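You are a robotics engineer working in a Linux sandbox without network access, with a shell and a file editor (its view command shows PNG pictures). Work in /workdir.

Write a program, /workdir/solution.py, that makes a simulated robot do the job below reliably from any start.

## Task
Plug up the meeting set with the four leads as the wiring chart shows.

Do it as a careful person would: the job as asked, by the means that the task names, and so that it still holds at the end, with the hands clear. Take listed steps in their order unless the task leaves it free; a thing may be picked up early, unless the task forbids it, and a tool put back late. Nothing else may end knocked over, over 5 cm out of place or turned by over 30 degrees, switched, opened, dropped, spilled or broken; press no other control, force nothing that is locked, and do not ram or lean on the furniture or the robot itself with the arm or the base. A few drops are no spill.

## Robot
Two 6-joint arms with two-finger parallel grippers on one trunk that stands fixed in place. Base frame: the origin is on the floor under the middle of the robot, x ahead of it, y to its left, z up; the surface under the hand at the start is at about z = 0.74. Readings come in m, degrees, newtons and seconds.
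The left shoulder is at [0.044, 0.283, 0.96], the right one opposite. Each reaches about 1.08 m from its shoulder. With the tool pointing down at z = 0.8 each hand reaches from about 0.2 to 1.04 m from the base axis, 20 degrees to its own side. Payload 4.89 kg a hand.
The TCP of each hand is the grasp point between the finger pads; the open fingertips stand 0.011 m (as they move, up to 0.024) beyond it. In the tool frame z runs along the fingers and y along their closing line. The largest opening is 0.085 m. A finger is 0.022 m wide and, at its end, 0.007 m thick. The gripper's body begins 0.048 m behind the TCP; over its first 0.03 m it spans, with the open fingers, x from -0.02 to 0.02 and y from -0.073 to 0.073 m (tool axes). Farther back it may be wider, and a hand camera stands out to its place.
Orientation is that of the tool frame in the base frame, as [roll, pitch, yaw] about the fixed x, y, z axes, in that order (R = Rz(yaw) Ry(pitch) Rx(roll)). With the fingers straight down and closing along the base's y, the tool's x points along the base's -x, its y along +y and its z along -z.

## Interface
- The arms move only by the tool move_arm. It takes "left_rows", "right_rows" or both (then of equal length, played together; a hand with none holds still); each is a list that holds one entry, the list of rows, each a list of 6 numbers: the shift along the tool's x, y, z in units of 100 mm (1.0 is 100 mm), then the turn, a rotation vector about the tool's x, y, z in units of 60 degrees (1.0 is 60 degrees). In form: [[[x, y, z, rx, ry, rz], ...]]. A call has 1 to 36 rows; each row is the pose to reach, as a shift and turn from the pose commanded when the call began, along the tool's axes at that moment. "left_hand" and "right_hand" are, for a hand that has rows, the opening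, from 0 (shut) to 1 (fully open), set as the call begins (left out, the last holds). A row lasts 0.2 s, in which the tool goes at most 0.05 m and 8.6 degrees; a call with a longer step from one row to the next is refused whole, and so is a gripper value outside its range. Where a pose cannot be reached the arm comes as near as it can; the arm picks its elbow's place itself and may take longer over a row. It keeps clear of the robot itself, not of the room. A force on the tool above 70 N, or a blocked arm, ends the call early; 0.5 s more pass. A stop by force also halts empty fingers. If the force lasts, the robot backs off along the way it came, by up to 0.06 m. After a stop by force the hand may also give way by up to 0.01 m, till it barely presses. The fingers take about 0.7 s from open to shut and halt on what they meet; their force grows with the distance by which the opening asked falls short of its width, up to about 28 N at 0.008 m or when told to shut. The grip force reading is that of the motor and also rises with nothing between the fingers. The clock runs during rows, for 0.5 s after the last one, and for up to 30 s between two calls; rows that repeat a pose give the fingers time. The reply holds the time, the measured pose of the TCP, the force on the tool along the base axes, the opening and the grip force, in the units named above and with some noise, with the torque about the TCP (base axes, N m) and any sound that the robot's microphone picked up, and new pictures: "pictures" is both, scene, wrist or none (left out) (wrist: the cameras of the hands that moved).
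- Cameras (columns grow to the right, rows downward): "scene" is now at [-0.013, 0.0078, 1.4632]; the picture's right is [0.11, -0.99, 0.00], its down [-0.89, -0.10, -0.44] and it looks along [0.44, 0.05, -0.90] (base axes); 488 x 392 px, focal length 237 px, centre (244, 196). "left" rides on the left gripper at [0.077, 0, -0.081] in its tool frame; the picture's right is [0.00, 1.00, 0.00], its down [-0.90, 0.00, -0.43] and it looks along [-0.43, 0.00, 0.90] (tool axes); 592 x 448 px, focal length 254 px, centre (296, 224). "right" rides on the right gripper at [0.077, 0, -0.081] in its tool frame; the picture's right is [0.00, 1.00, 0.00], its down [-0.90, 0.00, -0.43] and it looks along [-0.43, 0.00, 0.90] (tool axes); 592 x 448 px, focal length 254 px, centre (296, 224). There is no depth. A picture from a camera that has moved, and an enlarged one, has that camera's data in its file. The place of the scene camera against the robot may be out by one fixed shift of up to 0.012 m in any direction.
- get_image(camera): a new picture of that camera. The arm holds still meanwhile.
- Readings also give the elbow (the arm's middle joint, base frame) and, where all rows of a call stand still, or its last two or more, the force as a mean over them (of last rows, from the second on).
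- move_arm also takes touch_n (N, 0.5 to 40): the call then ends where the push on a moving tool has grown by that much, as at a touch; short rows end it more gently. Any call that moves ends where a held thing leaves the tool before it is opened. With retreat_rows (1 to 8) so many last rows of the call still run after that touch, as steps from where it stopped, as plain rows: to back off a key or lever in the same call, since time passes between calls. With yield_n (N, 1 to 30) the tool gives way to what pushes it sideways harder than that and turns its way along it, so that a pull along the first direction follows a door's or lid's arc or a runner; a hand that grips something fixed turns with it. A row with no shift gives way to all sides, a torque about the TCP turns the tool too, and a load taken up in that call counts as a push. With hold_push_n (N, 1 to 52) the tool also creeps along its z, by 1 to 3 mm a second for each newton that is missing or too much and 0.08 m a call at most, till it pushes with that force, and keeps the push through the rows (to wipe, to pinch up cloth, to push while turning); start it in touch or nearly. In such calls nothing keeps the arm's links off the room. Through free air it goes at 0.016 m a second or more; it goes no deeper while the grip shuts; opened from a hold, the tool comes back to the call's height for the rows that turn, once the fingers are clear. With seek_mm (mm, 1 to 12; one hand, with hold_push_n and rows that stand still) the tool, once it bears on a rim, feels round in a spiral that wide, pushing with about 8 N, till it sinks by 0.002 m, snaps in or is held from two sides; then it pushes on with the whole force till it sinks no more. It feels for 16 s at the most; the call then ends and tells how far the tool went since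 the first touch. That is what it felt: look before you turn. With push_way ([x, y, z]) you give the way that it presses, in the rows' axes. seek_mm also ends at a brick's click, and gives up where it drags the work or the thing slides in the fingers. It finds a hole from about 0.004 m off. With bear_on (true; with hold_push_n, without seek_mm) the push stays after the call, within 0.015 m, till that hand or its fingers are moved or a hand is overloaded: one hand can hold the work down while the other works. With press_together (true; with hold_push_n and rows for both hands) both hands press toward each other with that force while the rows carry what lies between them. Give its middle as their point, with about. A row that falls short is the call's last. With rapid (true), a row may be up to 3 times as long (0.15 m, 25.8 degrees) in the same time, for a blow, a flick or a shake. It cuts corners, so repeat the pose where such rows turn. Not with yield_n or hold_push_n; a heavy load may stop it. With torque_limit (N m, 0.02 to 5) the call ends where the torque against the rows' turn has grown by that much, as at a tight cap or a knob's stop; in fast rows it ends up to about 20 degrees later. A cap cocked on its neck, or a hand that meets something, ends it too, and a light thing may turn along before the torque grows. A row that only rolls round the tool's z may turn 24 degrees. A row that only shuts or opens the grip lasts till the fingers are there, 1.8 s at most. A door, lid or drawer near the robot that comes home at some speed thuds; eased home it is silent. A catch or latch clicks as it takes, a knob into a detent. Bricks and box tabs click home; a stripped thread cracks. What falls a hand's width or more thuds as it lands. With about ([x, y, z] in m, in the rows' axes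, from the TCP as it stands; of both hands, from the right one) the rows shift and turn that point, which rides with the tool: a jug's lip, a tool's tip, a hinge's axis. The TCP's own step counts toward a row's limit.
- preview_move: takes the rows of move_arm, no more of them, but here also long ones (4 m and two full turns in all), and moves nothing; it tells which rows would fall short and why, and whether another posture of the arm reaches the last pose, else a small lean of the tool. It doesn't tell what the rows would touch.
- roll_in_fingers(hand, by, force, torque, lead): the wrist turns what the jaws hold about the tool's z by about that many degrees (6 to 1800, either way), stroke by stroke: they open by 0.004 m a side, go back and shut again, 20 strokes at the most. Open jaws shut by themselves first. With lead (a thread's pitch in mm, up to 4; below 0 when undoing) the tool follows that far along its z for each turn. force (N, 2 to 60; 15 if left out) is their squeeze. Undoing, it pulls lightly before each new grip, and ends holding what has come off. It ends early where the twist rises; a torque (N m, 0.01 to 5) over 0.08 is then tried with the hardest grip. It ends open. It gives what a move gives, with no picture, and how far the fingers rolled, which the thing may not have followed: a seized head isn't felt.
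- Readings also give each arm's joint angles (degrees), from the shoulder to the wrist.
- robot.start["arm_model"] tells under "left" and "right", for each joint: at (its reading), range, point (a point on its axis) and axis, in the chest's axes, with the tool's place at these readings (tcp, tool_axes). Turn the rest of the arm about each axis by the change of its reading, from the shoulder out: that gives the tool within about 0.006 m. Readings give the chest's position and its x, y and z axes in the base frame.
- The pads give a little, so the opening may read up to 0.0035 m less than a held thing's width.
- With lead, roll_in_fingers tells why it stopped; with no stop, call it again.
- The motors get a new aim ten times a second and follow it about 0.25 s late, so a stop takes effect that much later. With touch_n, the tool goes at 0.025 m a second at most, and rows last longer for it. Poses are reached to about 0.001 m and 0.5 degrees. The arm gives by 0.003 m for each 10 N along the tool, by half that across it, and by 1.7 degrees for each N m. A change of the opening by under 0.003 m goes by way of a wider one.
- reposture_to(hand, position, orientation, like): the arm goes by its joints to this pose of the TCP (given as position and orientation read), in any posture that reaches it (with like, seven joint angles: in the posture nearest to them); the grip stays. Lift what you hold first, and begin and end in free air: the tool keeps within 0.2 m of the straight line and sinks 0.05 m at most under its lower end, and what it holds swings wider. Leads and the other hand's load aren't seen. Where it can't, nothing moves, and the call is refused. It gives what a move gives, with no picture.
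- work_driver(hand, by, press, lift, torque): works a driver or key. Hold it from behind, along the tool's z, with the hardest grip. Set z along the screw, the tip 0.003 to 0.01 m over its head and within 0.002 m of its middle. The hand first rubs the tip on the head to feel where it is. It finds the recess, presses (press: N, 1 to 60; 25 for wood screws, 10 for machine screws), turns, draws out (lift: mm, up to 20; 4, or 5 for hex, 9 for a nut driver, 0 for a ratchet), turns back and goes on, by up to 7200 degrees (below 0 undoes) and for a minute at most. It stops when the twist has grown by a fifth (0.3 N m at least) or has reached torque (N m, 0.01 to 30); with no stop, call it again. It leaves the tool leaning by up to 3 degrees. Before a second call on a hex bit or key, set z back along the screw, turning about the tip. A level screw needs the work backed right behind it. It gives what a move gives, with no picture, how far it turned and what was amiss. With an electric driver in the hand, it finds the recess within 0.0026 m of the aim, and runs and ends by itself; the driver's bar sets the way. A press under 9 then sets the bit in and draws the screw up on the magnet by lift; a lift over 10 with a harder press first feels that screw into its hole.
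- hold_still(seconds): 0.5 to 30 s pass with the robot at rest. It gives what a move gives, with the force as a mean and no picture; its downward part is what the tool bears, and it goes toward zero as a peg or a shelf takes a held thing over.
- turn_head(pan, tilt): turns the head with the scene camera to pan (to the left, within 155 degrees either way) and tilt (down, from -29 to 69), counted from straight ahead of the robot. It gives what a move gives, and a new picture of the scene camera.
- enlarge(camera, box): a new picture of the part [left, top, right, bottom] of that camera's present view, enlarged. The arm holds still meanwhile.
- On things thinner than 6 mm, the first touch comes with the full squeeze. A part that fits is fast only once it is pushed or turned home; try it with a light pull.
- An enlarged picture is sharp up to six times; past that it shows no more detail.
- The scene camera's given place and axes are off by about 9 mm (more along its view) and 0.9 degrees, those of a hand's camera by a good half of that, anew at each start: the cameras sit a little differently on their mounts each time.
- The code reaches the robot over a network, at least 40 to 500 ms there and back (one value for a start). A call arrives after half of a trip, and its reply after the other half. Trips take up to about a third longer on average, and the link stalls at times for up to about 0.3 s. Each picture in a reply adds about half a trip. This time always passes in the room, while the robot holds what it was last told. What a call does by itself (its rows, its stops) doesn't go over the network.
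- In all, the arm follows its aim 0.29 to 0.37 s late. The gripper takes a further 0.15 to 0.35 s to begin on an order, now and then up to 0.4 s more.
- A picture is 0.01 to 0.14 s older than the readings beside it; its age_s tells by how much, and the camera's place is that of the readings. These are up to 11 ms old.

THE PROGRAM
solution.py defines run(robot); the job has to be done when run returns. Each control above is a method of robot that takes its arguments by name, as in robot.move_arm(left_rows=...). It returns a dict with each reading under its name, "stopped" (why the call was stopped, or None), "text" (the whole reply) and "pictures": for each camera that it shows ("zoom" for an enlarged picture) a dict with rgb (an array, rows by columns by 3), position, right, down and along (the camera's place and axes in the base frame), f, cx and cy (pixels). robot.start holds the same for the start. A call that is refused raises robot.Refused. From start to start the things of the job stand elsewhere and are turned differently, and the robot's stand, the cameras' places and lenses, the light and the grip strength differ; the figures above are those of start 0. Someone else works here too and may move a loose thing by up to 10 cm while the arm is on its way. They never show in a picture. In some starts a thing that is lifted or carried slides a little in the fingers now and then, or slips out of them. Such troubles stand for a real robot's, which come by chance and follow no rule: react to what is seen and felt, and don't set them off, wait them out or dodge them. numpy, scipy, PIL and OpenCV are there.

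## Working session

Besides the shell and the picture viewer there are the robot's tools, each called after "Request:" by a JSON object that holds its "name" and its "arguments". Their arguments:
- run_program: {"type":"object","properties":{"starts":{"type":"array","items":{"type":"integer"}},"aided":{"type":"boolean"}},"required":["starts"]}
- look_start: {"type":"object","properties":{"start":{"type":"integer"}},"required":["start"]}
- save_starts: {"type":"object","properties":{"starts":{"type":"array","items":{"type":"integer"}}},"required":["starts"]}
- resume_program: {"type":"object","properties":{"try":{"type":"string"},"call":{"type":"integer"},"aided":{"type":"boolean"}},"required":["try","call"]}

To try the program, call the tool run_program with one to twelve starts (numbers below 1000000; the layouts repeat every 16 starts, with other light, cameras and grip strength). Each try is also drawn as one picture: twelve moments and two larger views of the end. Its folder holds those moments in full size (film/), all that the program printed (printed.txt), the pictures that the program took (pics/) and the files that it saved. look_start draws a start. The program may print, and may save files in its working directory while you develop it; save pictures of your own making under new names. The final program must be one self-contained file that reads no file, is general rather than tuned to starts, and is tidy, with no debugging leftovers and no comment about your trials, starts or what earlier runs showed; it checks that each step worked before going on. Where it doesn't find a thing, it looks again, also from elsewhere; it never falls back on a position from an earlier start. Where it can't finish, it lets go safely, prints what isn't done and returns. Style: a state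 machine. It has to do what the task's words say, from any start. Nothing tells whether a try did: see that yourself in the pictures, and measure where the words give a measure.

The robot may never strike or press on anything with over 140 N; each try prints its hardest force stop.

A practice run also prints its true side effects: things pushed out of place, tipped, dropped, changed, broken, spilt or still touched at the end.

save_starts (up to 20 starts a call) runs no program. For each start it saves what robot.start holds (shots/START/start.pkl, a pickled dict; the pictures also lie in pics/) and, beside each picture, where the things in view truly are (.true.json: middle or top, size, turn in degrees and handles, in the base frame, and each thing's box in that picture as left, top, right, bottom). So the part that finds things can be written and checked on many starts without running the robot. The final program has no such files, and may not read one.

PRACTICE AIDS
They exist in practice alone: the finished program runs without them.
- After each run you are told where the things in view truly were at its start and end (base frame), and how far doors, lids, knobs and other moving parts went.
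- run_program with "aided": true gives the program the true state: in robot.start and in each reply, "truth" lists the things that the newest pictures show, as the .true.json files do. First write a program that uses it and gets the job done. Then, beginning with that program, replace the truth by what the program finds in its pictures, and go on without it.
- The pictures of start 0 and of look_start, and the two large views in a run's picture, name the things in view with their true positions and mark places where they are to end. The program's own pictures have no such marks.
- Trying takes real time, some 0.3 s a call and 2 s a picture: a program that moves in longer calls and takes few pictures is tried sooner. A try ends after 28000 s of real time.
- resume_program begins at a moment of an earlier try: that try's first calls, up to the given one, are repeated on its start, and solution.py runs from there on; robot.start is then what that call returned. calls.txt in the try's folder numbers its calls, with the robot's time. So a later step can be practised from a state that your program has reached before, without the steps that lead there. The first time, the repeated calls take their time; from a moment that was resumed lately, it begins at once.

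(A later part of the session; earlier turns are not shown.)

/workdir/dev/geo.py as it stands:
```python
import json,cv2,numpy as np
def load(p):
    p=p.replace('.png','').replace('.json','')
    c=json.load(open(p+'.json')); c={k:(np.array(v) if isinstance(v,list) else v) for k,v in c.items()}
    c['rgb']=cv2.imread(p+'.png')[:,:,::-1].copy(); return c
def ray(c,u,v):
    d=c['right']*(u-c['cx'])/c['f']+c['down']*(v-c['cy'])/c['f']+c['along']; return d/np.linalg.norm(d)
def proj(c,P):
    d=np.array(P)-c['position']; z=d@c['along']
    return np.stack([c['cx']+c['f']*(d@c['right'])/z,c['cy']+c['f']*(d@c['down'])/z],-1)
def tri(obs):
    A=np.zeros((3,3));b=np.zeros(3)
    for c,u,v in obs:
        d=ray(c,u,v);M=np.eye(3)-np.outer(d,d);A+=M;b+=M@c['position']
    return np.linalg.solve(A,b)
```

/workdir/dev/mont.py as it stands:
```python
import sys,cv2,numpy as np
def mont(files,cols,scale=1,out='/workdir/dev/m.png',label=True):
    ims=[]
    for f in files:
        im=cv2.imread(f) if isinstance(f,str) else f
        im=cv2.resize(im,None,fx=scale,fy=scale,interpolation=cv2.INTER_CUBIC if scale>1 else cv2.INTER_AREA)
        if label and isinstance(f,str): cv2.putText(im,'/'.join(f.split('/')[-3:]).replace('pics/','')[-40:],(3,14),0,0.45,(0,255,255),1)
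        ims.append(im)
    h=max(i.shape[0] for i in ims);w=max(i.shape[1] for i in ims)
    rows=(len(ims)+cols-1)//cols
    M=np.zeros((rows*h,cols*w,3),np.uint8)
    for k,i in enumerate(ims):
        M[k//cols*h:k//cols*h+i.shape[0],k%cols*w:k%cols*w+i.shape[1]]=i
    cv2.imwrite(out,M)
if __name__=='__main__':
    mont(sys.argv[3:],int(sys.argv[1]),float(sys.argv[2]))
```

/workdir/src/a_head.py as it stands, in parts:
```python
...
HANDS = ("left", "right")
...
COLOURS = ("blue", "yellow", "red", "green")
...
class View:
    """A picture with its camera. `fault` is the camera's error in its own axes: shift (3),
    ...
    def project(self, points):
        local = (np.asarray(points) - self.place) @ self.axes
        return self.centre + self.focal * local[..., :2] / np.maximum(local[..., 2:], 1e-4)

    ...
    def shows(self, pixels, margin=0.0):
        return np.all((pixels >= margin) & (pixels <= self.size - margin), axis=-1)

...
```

View /workdir/dev/m.png

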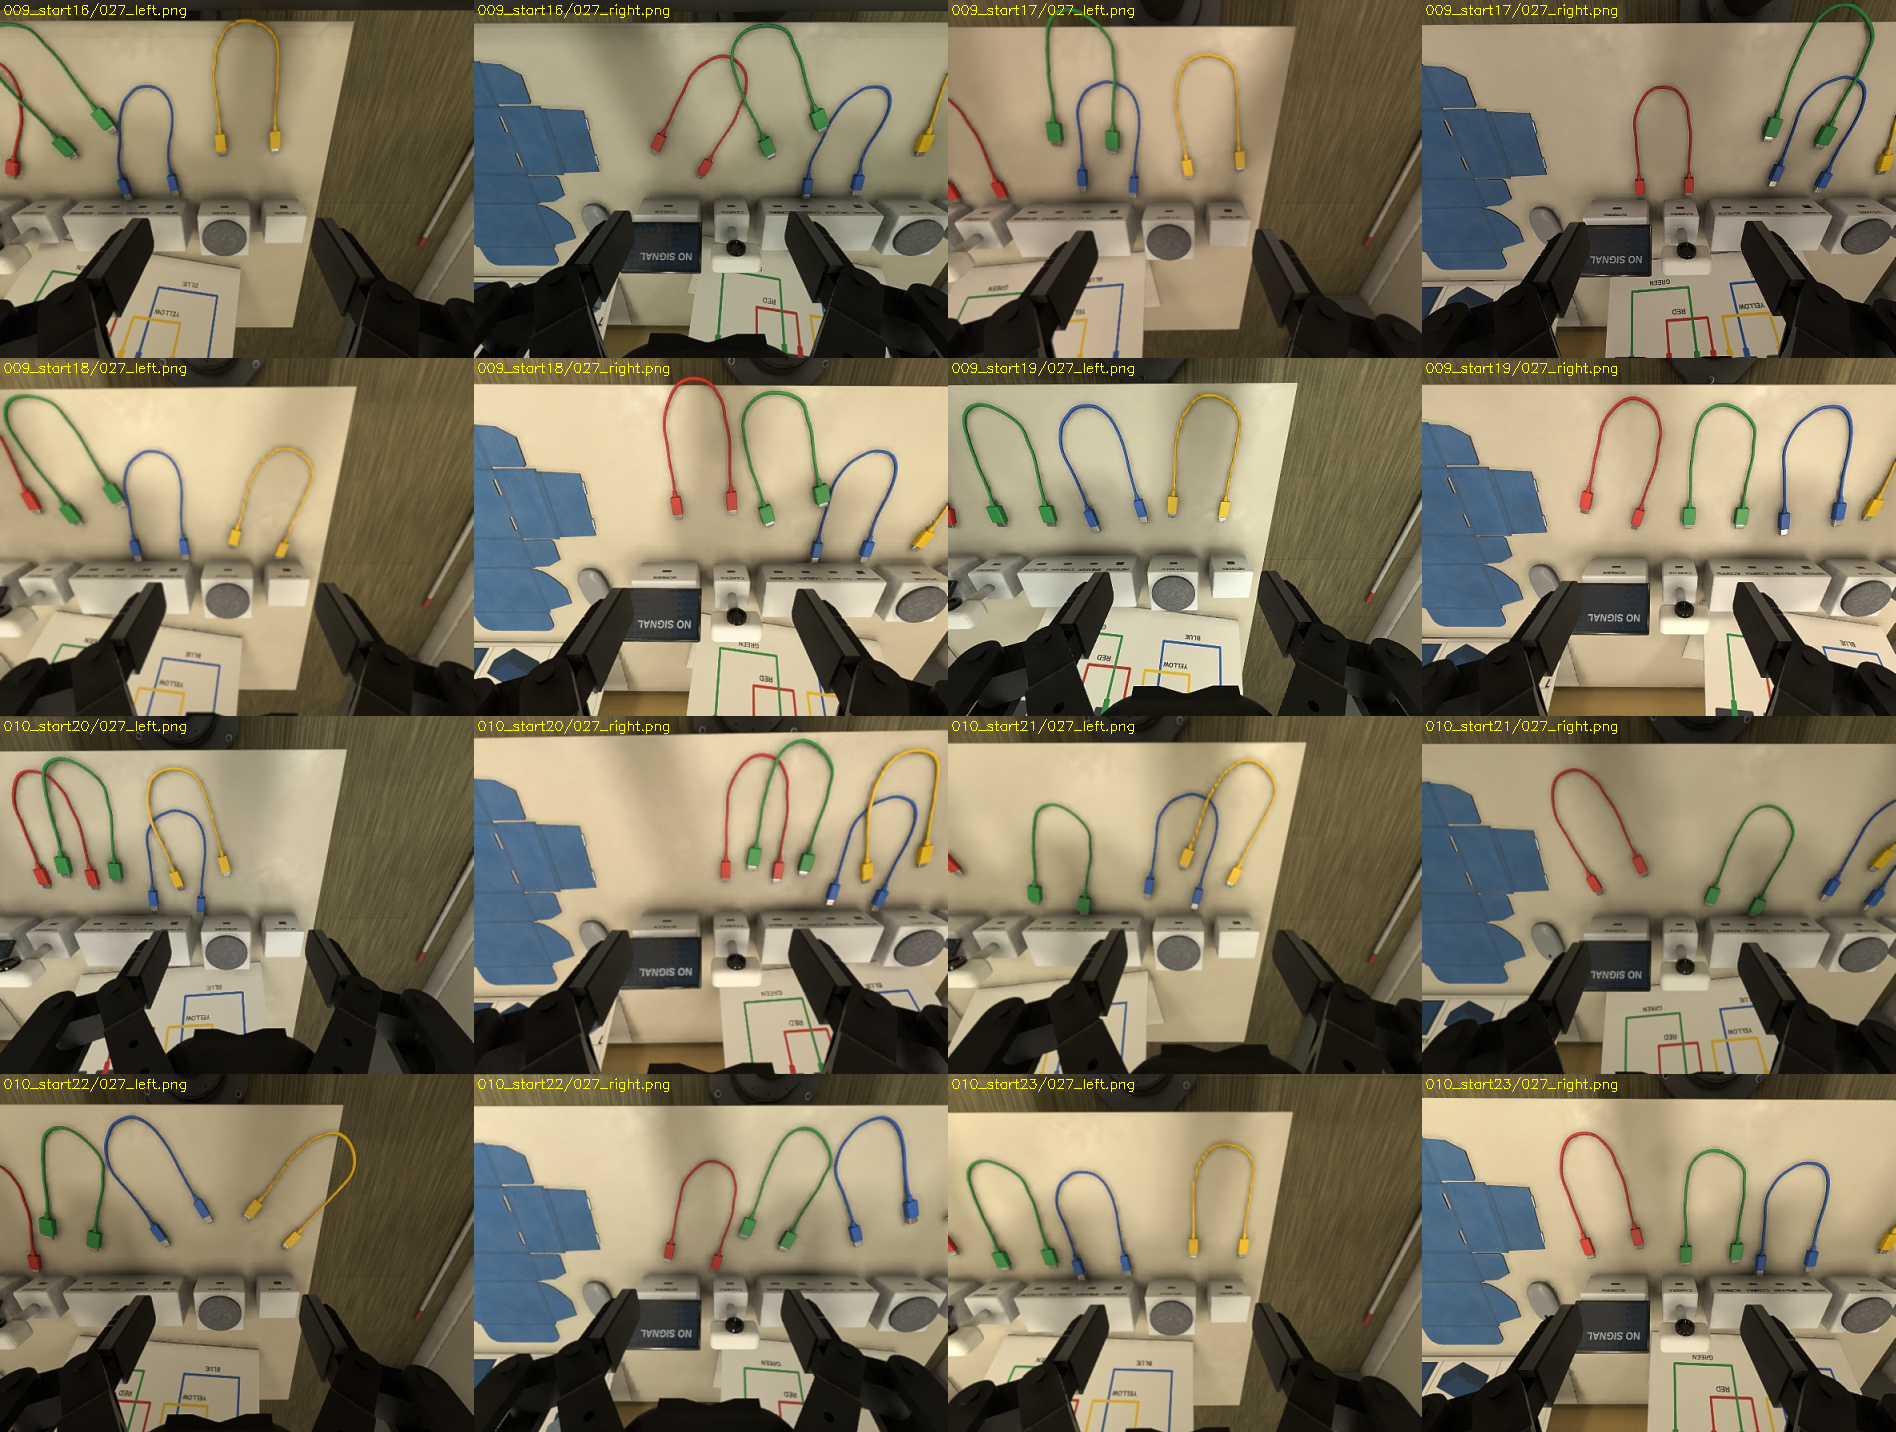

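```bash
cd /workdir && python3 dev/mont.py 4 0.95 $(for d in runs/009_start1[6-9] runs/010_start*; do ls $d/pics/004_zoom.png; done); python3 -c "
import cv2;print(cv2.imread('runs/010_start20/pics/004_zoom.png').shape)"; ls runs/007_start0/pics | grep png
```

```text
(392, 488, 3)
000_left.png
000_right.png
000_scene.png
002_left.png
005_left.png
006_left.png
008_zoom.png
009_left.png
010_left.png
010_scene.png
015_zoom.png
026_right.png
027_zoom.png
030_left.png
031_zoom.png
```

View /workdir/dev/m.png

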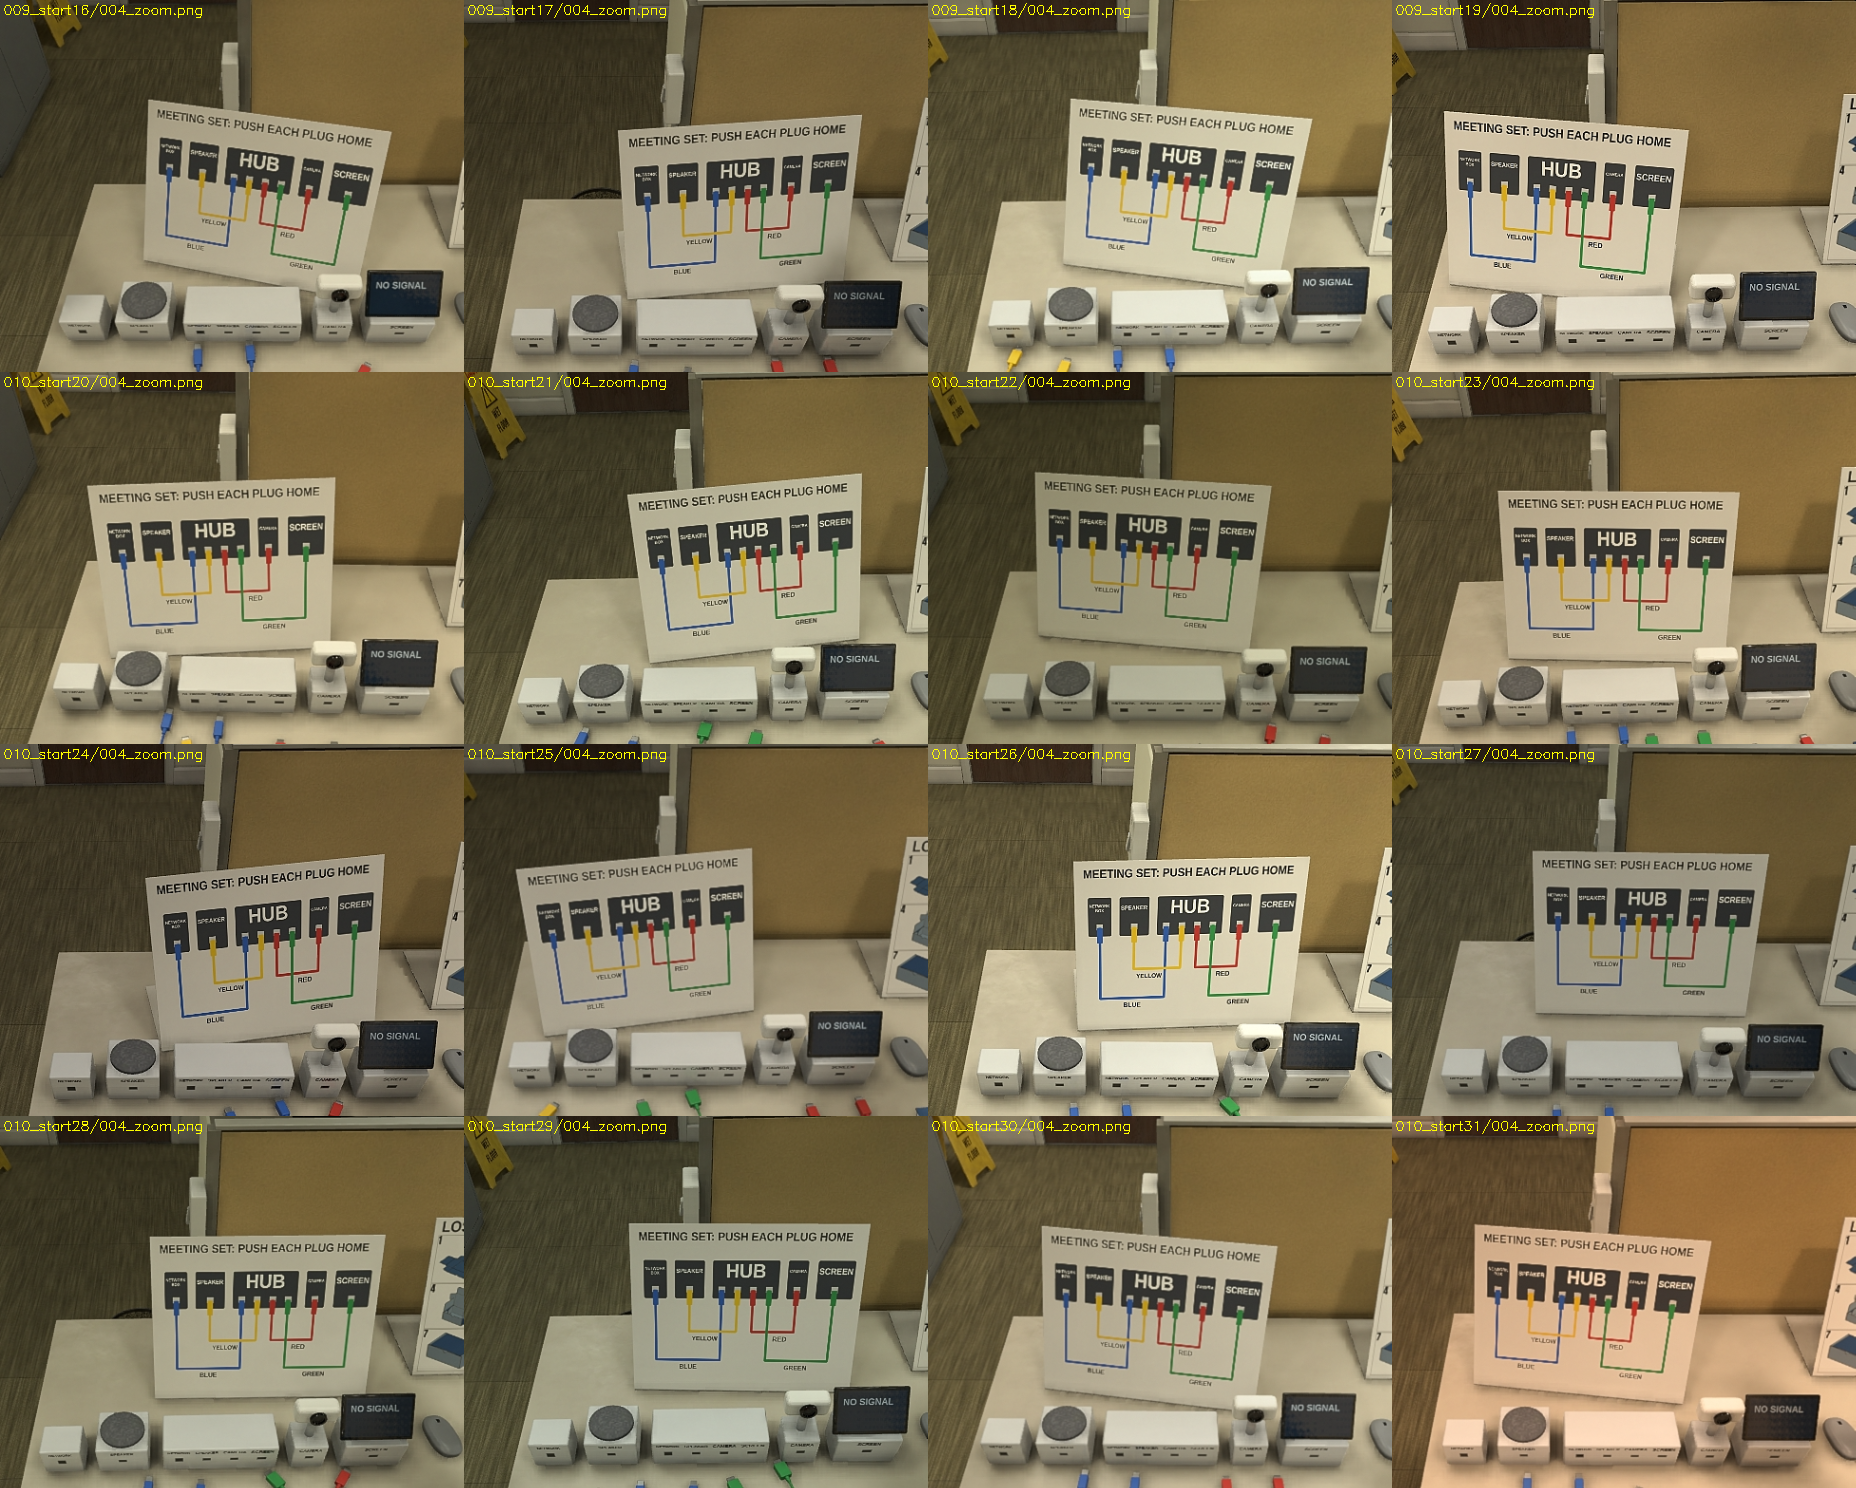

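```bash
cd /workdir && python3 dev/mont.py 3 1 runs/007_start0/pics/{005_left,006_left,008_zoom,009_left,010_left,015_zoom,027_zoom,030_left,031_zoom}.png; cat runs/007_start0/calls.txt | cut -c1-200
```

```text
1 2.6 s move_arm
2 5.5 s move_arm
3 8.3 s move_arm
4 10.1 s move_arm
5 12.2 s move_arm
6 12.8 s enlarge
7 15.3 s move_arm
8 18.7 s move_arm
9 20.8 s move_arm
10 22.6 s move_arm
11 24.3 s move_arm
12 24.7 s enlarge
13 26.4 s move_arm
14 27.9 s move_arm
15 29.4 s move_arm
16 30.9 s move_arm
17 32.5 s move_arm
18 34.0 s move_arm
19 35.5 s move_arm
20 37.0 s move_arm
21 40.2 s move_arm
22 40.8 s enlarge
23 42.8 s move_arm
24 45.5 s move_arm
25 46.1 s enlarge
```

View /workdir/dev/m.png

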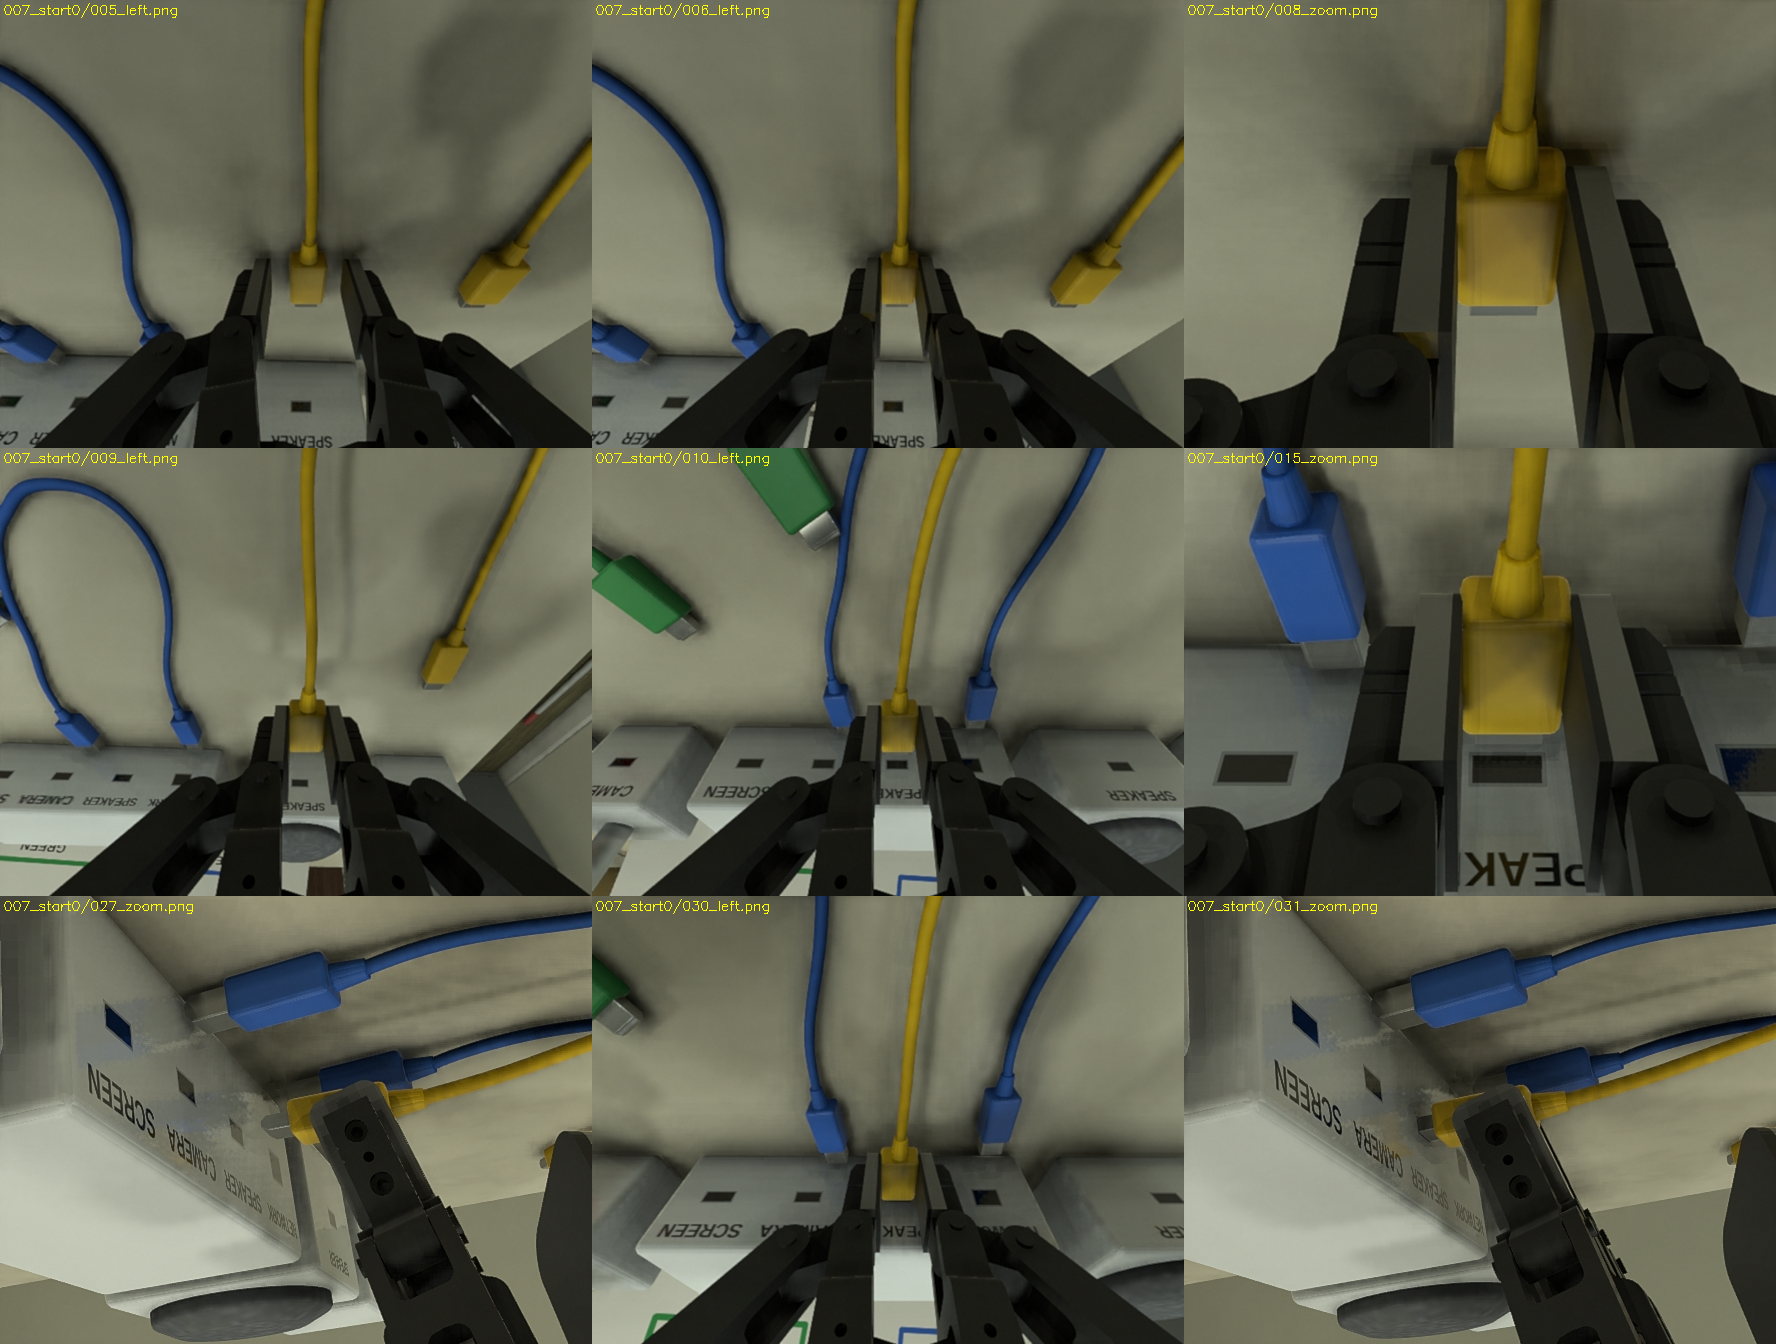

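```bash
cd /workdir && python3 - <<'E'
import json
t=json.load(open('shots/0/pics/000_scene.true.json'))
print(json.dumps(t)[:2500])
E
cat > dev/lib.py <<'E'
import sys,glob,time,json,pickle; sys.path.insert(0,'/workdir/dev')
from geo import load
from mont import mont
exec(''.join(open(f).read() for f in sorted(glob.glob('/workdir/src/[a-e]_*.py'))))
np.set_printoptions(suppress=True,linewidth=200,precision=4)
CALS=pickle.load(open('/workdir/dev/cals.pkl','rb'))
DIRS=sorted(glob.glob('/workdir/runs/009_*')+glob.glob('/workdir/runs/010_*'))
def true_plugs(n):
    t=json.load(open('/workdir/shots/%d/pics/000_scene.true.json'%(n%16)))
    t=t if isinstance(t,list) else t.get('things',t)
    return [x for x in t if 'plug' in x['name']]
E
```

```text
{"time_s": 0.0, "things": [{"name": "blue lead", "centre": [0.317, 0.065, 0.743], "corners": [[0.262, 0.059, 0.742], [0.399, 0.009, 0.746], [0.391, 0.099, 0.746], [0.267, 0.107, 0.742]], "top_z": 0.746, "box": [222, 182, 258, 220]}, {"name": "blue plug", "centre": [0.415, 0.101, 0.746], "size": [0.015, 0.013, 0.053], "yaw": -85.0, "tilt": 90, "foot_top_z": [0.74, 0.753], "box": [229, 169, 234, 182]}, {"name": "blue plug", "centre": [0.423, 0.011, 0.746], "size": [0.015, 0.013, 0.053], "yaw": -85.0, "tilt": 90, "foot_top_z": [0.74, 0.753], "box": [255, 170, 259, 183]}, {"name": "yellow lead", "centre": [0.237, 0.23, 0.743], "corners": [[0.188, 0.263, 0.742], [0.187, 0.2, 0.742], [0.318, 0.189, 0.745], [0.312, 0.278, 0.745]], "top_z": 0.745, "box": [169, 198, 202, 239]}, {"name": "yellow plug", "centre": [0.335, 0.28, 0.745], "size": [0.017, 0.011, 0.049], "yaw": -87.0, "tilt": 90, "foot_top_z": [0.74, 0.751], "box": [173, 185, 180, 198]}, {"name": "yellow plug", "centre": [0.34, 0.19, 0.745], "size": [0.017, 0.011, 0.049], "yaw":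 -87.0, "tilt": 90, "foot_top_z": [0.74, 0.751], "box": [200, 186, 206, 199]}, {"name": "red lead", "centre": [0.275, -0.165, 0.743], "corners": [[0.216, -0.157, 0.742], [0.321, -0.243, 0.745], [0.366, -0.166, 0.745], [0.243, -0.114, 0.742]], "top_z": 0.745, "box": [291, 196, 332, 240]}, {"name": "red plug", "centre": [0.385, -0.177, 0.745], "size": [0.017, 0.011, 0.049], "yaw": -120.0, "tilt": 90, "foot_top_z": [0.74, 0.751], "box": [307, 185, 316, 196]}, {"name": "red plug", "centre": [0.34, -0.255, 0.745], "size": [0.017, 0.011, 0.049], "yaw": -120.0, "tilt": 90, "foot_top_z": [0.74, 0.751], "box": [331, 199, 340, 211]}, {"name": "green lead", "centre": [0.236, -0.083, 0.745], "corners": [[0.182, -0.071, 0.742], [0.209, -0.136, 0.746], [0.327, -0.083, 0.747], [0.282, -0.006, 0.746]], "top_z": 0.747, "box": [258, 204, 300, 249]}, {"name": "green plug", "centre": [0.302, 0.006, 0.746], "size": [0.021, 0.012, 0.049], "yaw": -60.0, "tilt": 90, "foot_top_z": [0.74, 0.752], "box": [251, 201, 260, 214]}, {"name": "green plug", "centre": [0.347, -0.072, 0.746], "size": [0.021, 0.012, 0.049], "yaw": -61.0, "tilt": 89, "foot_top_z": [0.74, 0.753], "box": [275, 191, 285, 205]}, {"name": "wiring chart", "centre": [0.683, 0.0, 0.873], "size": [0.42, 0.193, 0.265], "yaw": -103.0, "tilt": 0, "foot_top_z": [0.74, 1.005], "box": [207, 35, 345, 154]}, {"name": "grey travel mouse", "centre": [0.51, -0.395, 0.751], "size": [0.054, 0.094, 0.022], "ya
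```

```bash
cd /workdir && cat > dev/t_col.py <<'E'
from lib import *
import matplotlib; matplotlib.use('Agg')
E
python3 -c "import matplotlib" ; cat > dev/t_col.py <<'E'
from lib import *
def bal(rgb):
    rgb=cv2.GaussianBlur(rgb.astype(np.float32),(0,0),0.7)
    pale=rgb.min(2); w=np.median(rgb[pale>=np.percentile(pale,70)],0)
    return rgb/w
acc={c:[] for c in COLOURS}; bg=[]
for d in DIRS:
    n=int(d.split('start')[1])
    for h in HANDS:
        f=sorted(glob.glob(d+'/pics/*%s.png'%h))[-1]
        v=View(load(f),CALS[d,h][0]); b=bal(v.rgb)
        for p in true_plugs(n):
            px=v.project(np.array(p['centre'])+[0,0,0.004])
            if v.shows(px,10): acc[p['name'].split()[0]].append(b[int(px[1]),int(px[0])])
for c in COLOURS:
    a=np.array(acc[c]); m=a.max(1,keepdims=True)
    print(c,len(a),'bright',np.percentile(m,[0,50,100]));print(np.percentile(a/m,[0,5,50,95,100],axis=0).T)
E
cd dev && python3 t_col.py
```

```text
blue 64 bright [0.681  0.9076 1.1552]
[[0.2764 0.2964 0.3269 0.4028 0.4341]
 [0.4883 0.4997 0.5184 0.5609 0.5833]
 [1.     1.     1.     1.     1.    ]]
yellow 48 bright [0.9493 1.0841 1.2611]
[[1.     1.     1.     1.     1.    ]
 [0.8424 0.8495 0.8611 0.903  0.9504]
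 [0.1497 0.1712 0.3018 0.3848 0.4098]]
red 48 bright [0.7208 0.8887 1.0273]
[[1.     1.     1.     1.     1.    ]
 [0.328  0.3352 0.3891 0.4563 0.5082]
 [0.3079 0.3129 0.3832 0.4697 0.5256]]
green 64 bright [0.5429 0.6976 0.8376]
[[0.3672 0.3934 0.4558 0.5724 0.5849]
 [1.     1.     1.     1.     1.    ]
 [0.5581 0.5733 0.6228 0.7154 0.73  ]]Traceback (most recent call last):
  File "<string>", line 1, in <module>
    import matplotlib
ModuleNotFoundError: No module named 'matplotlib'
```

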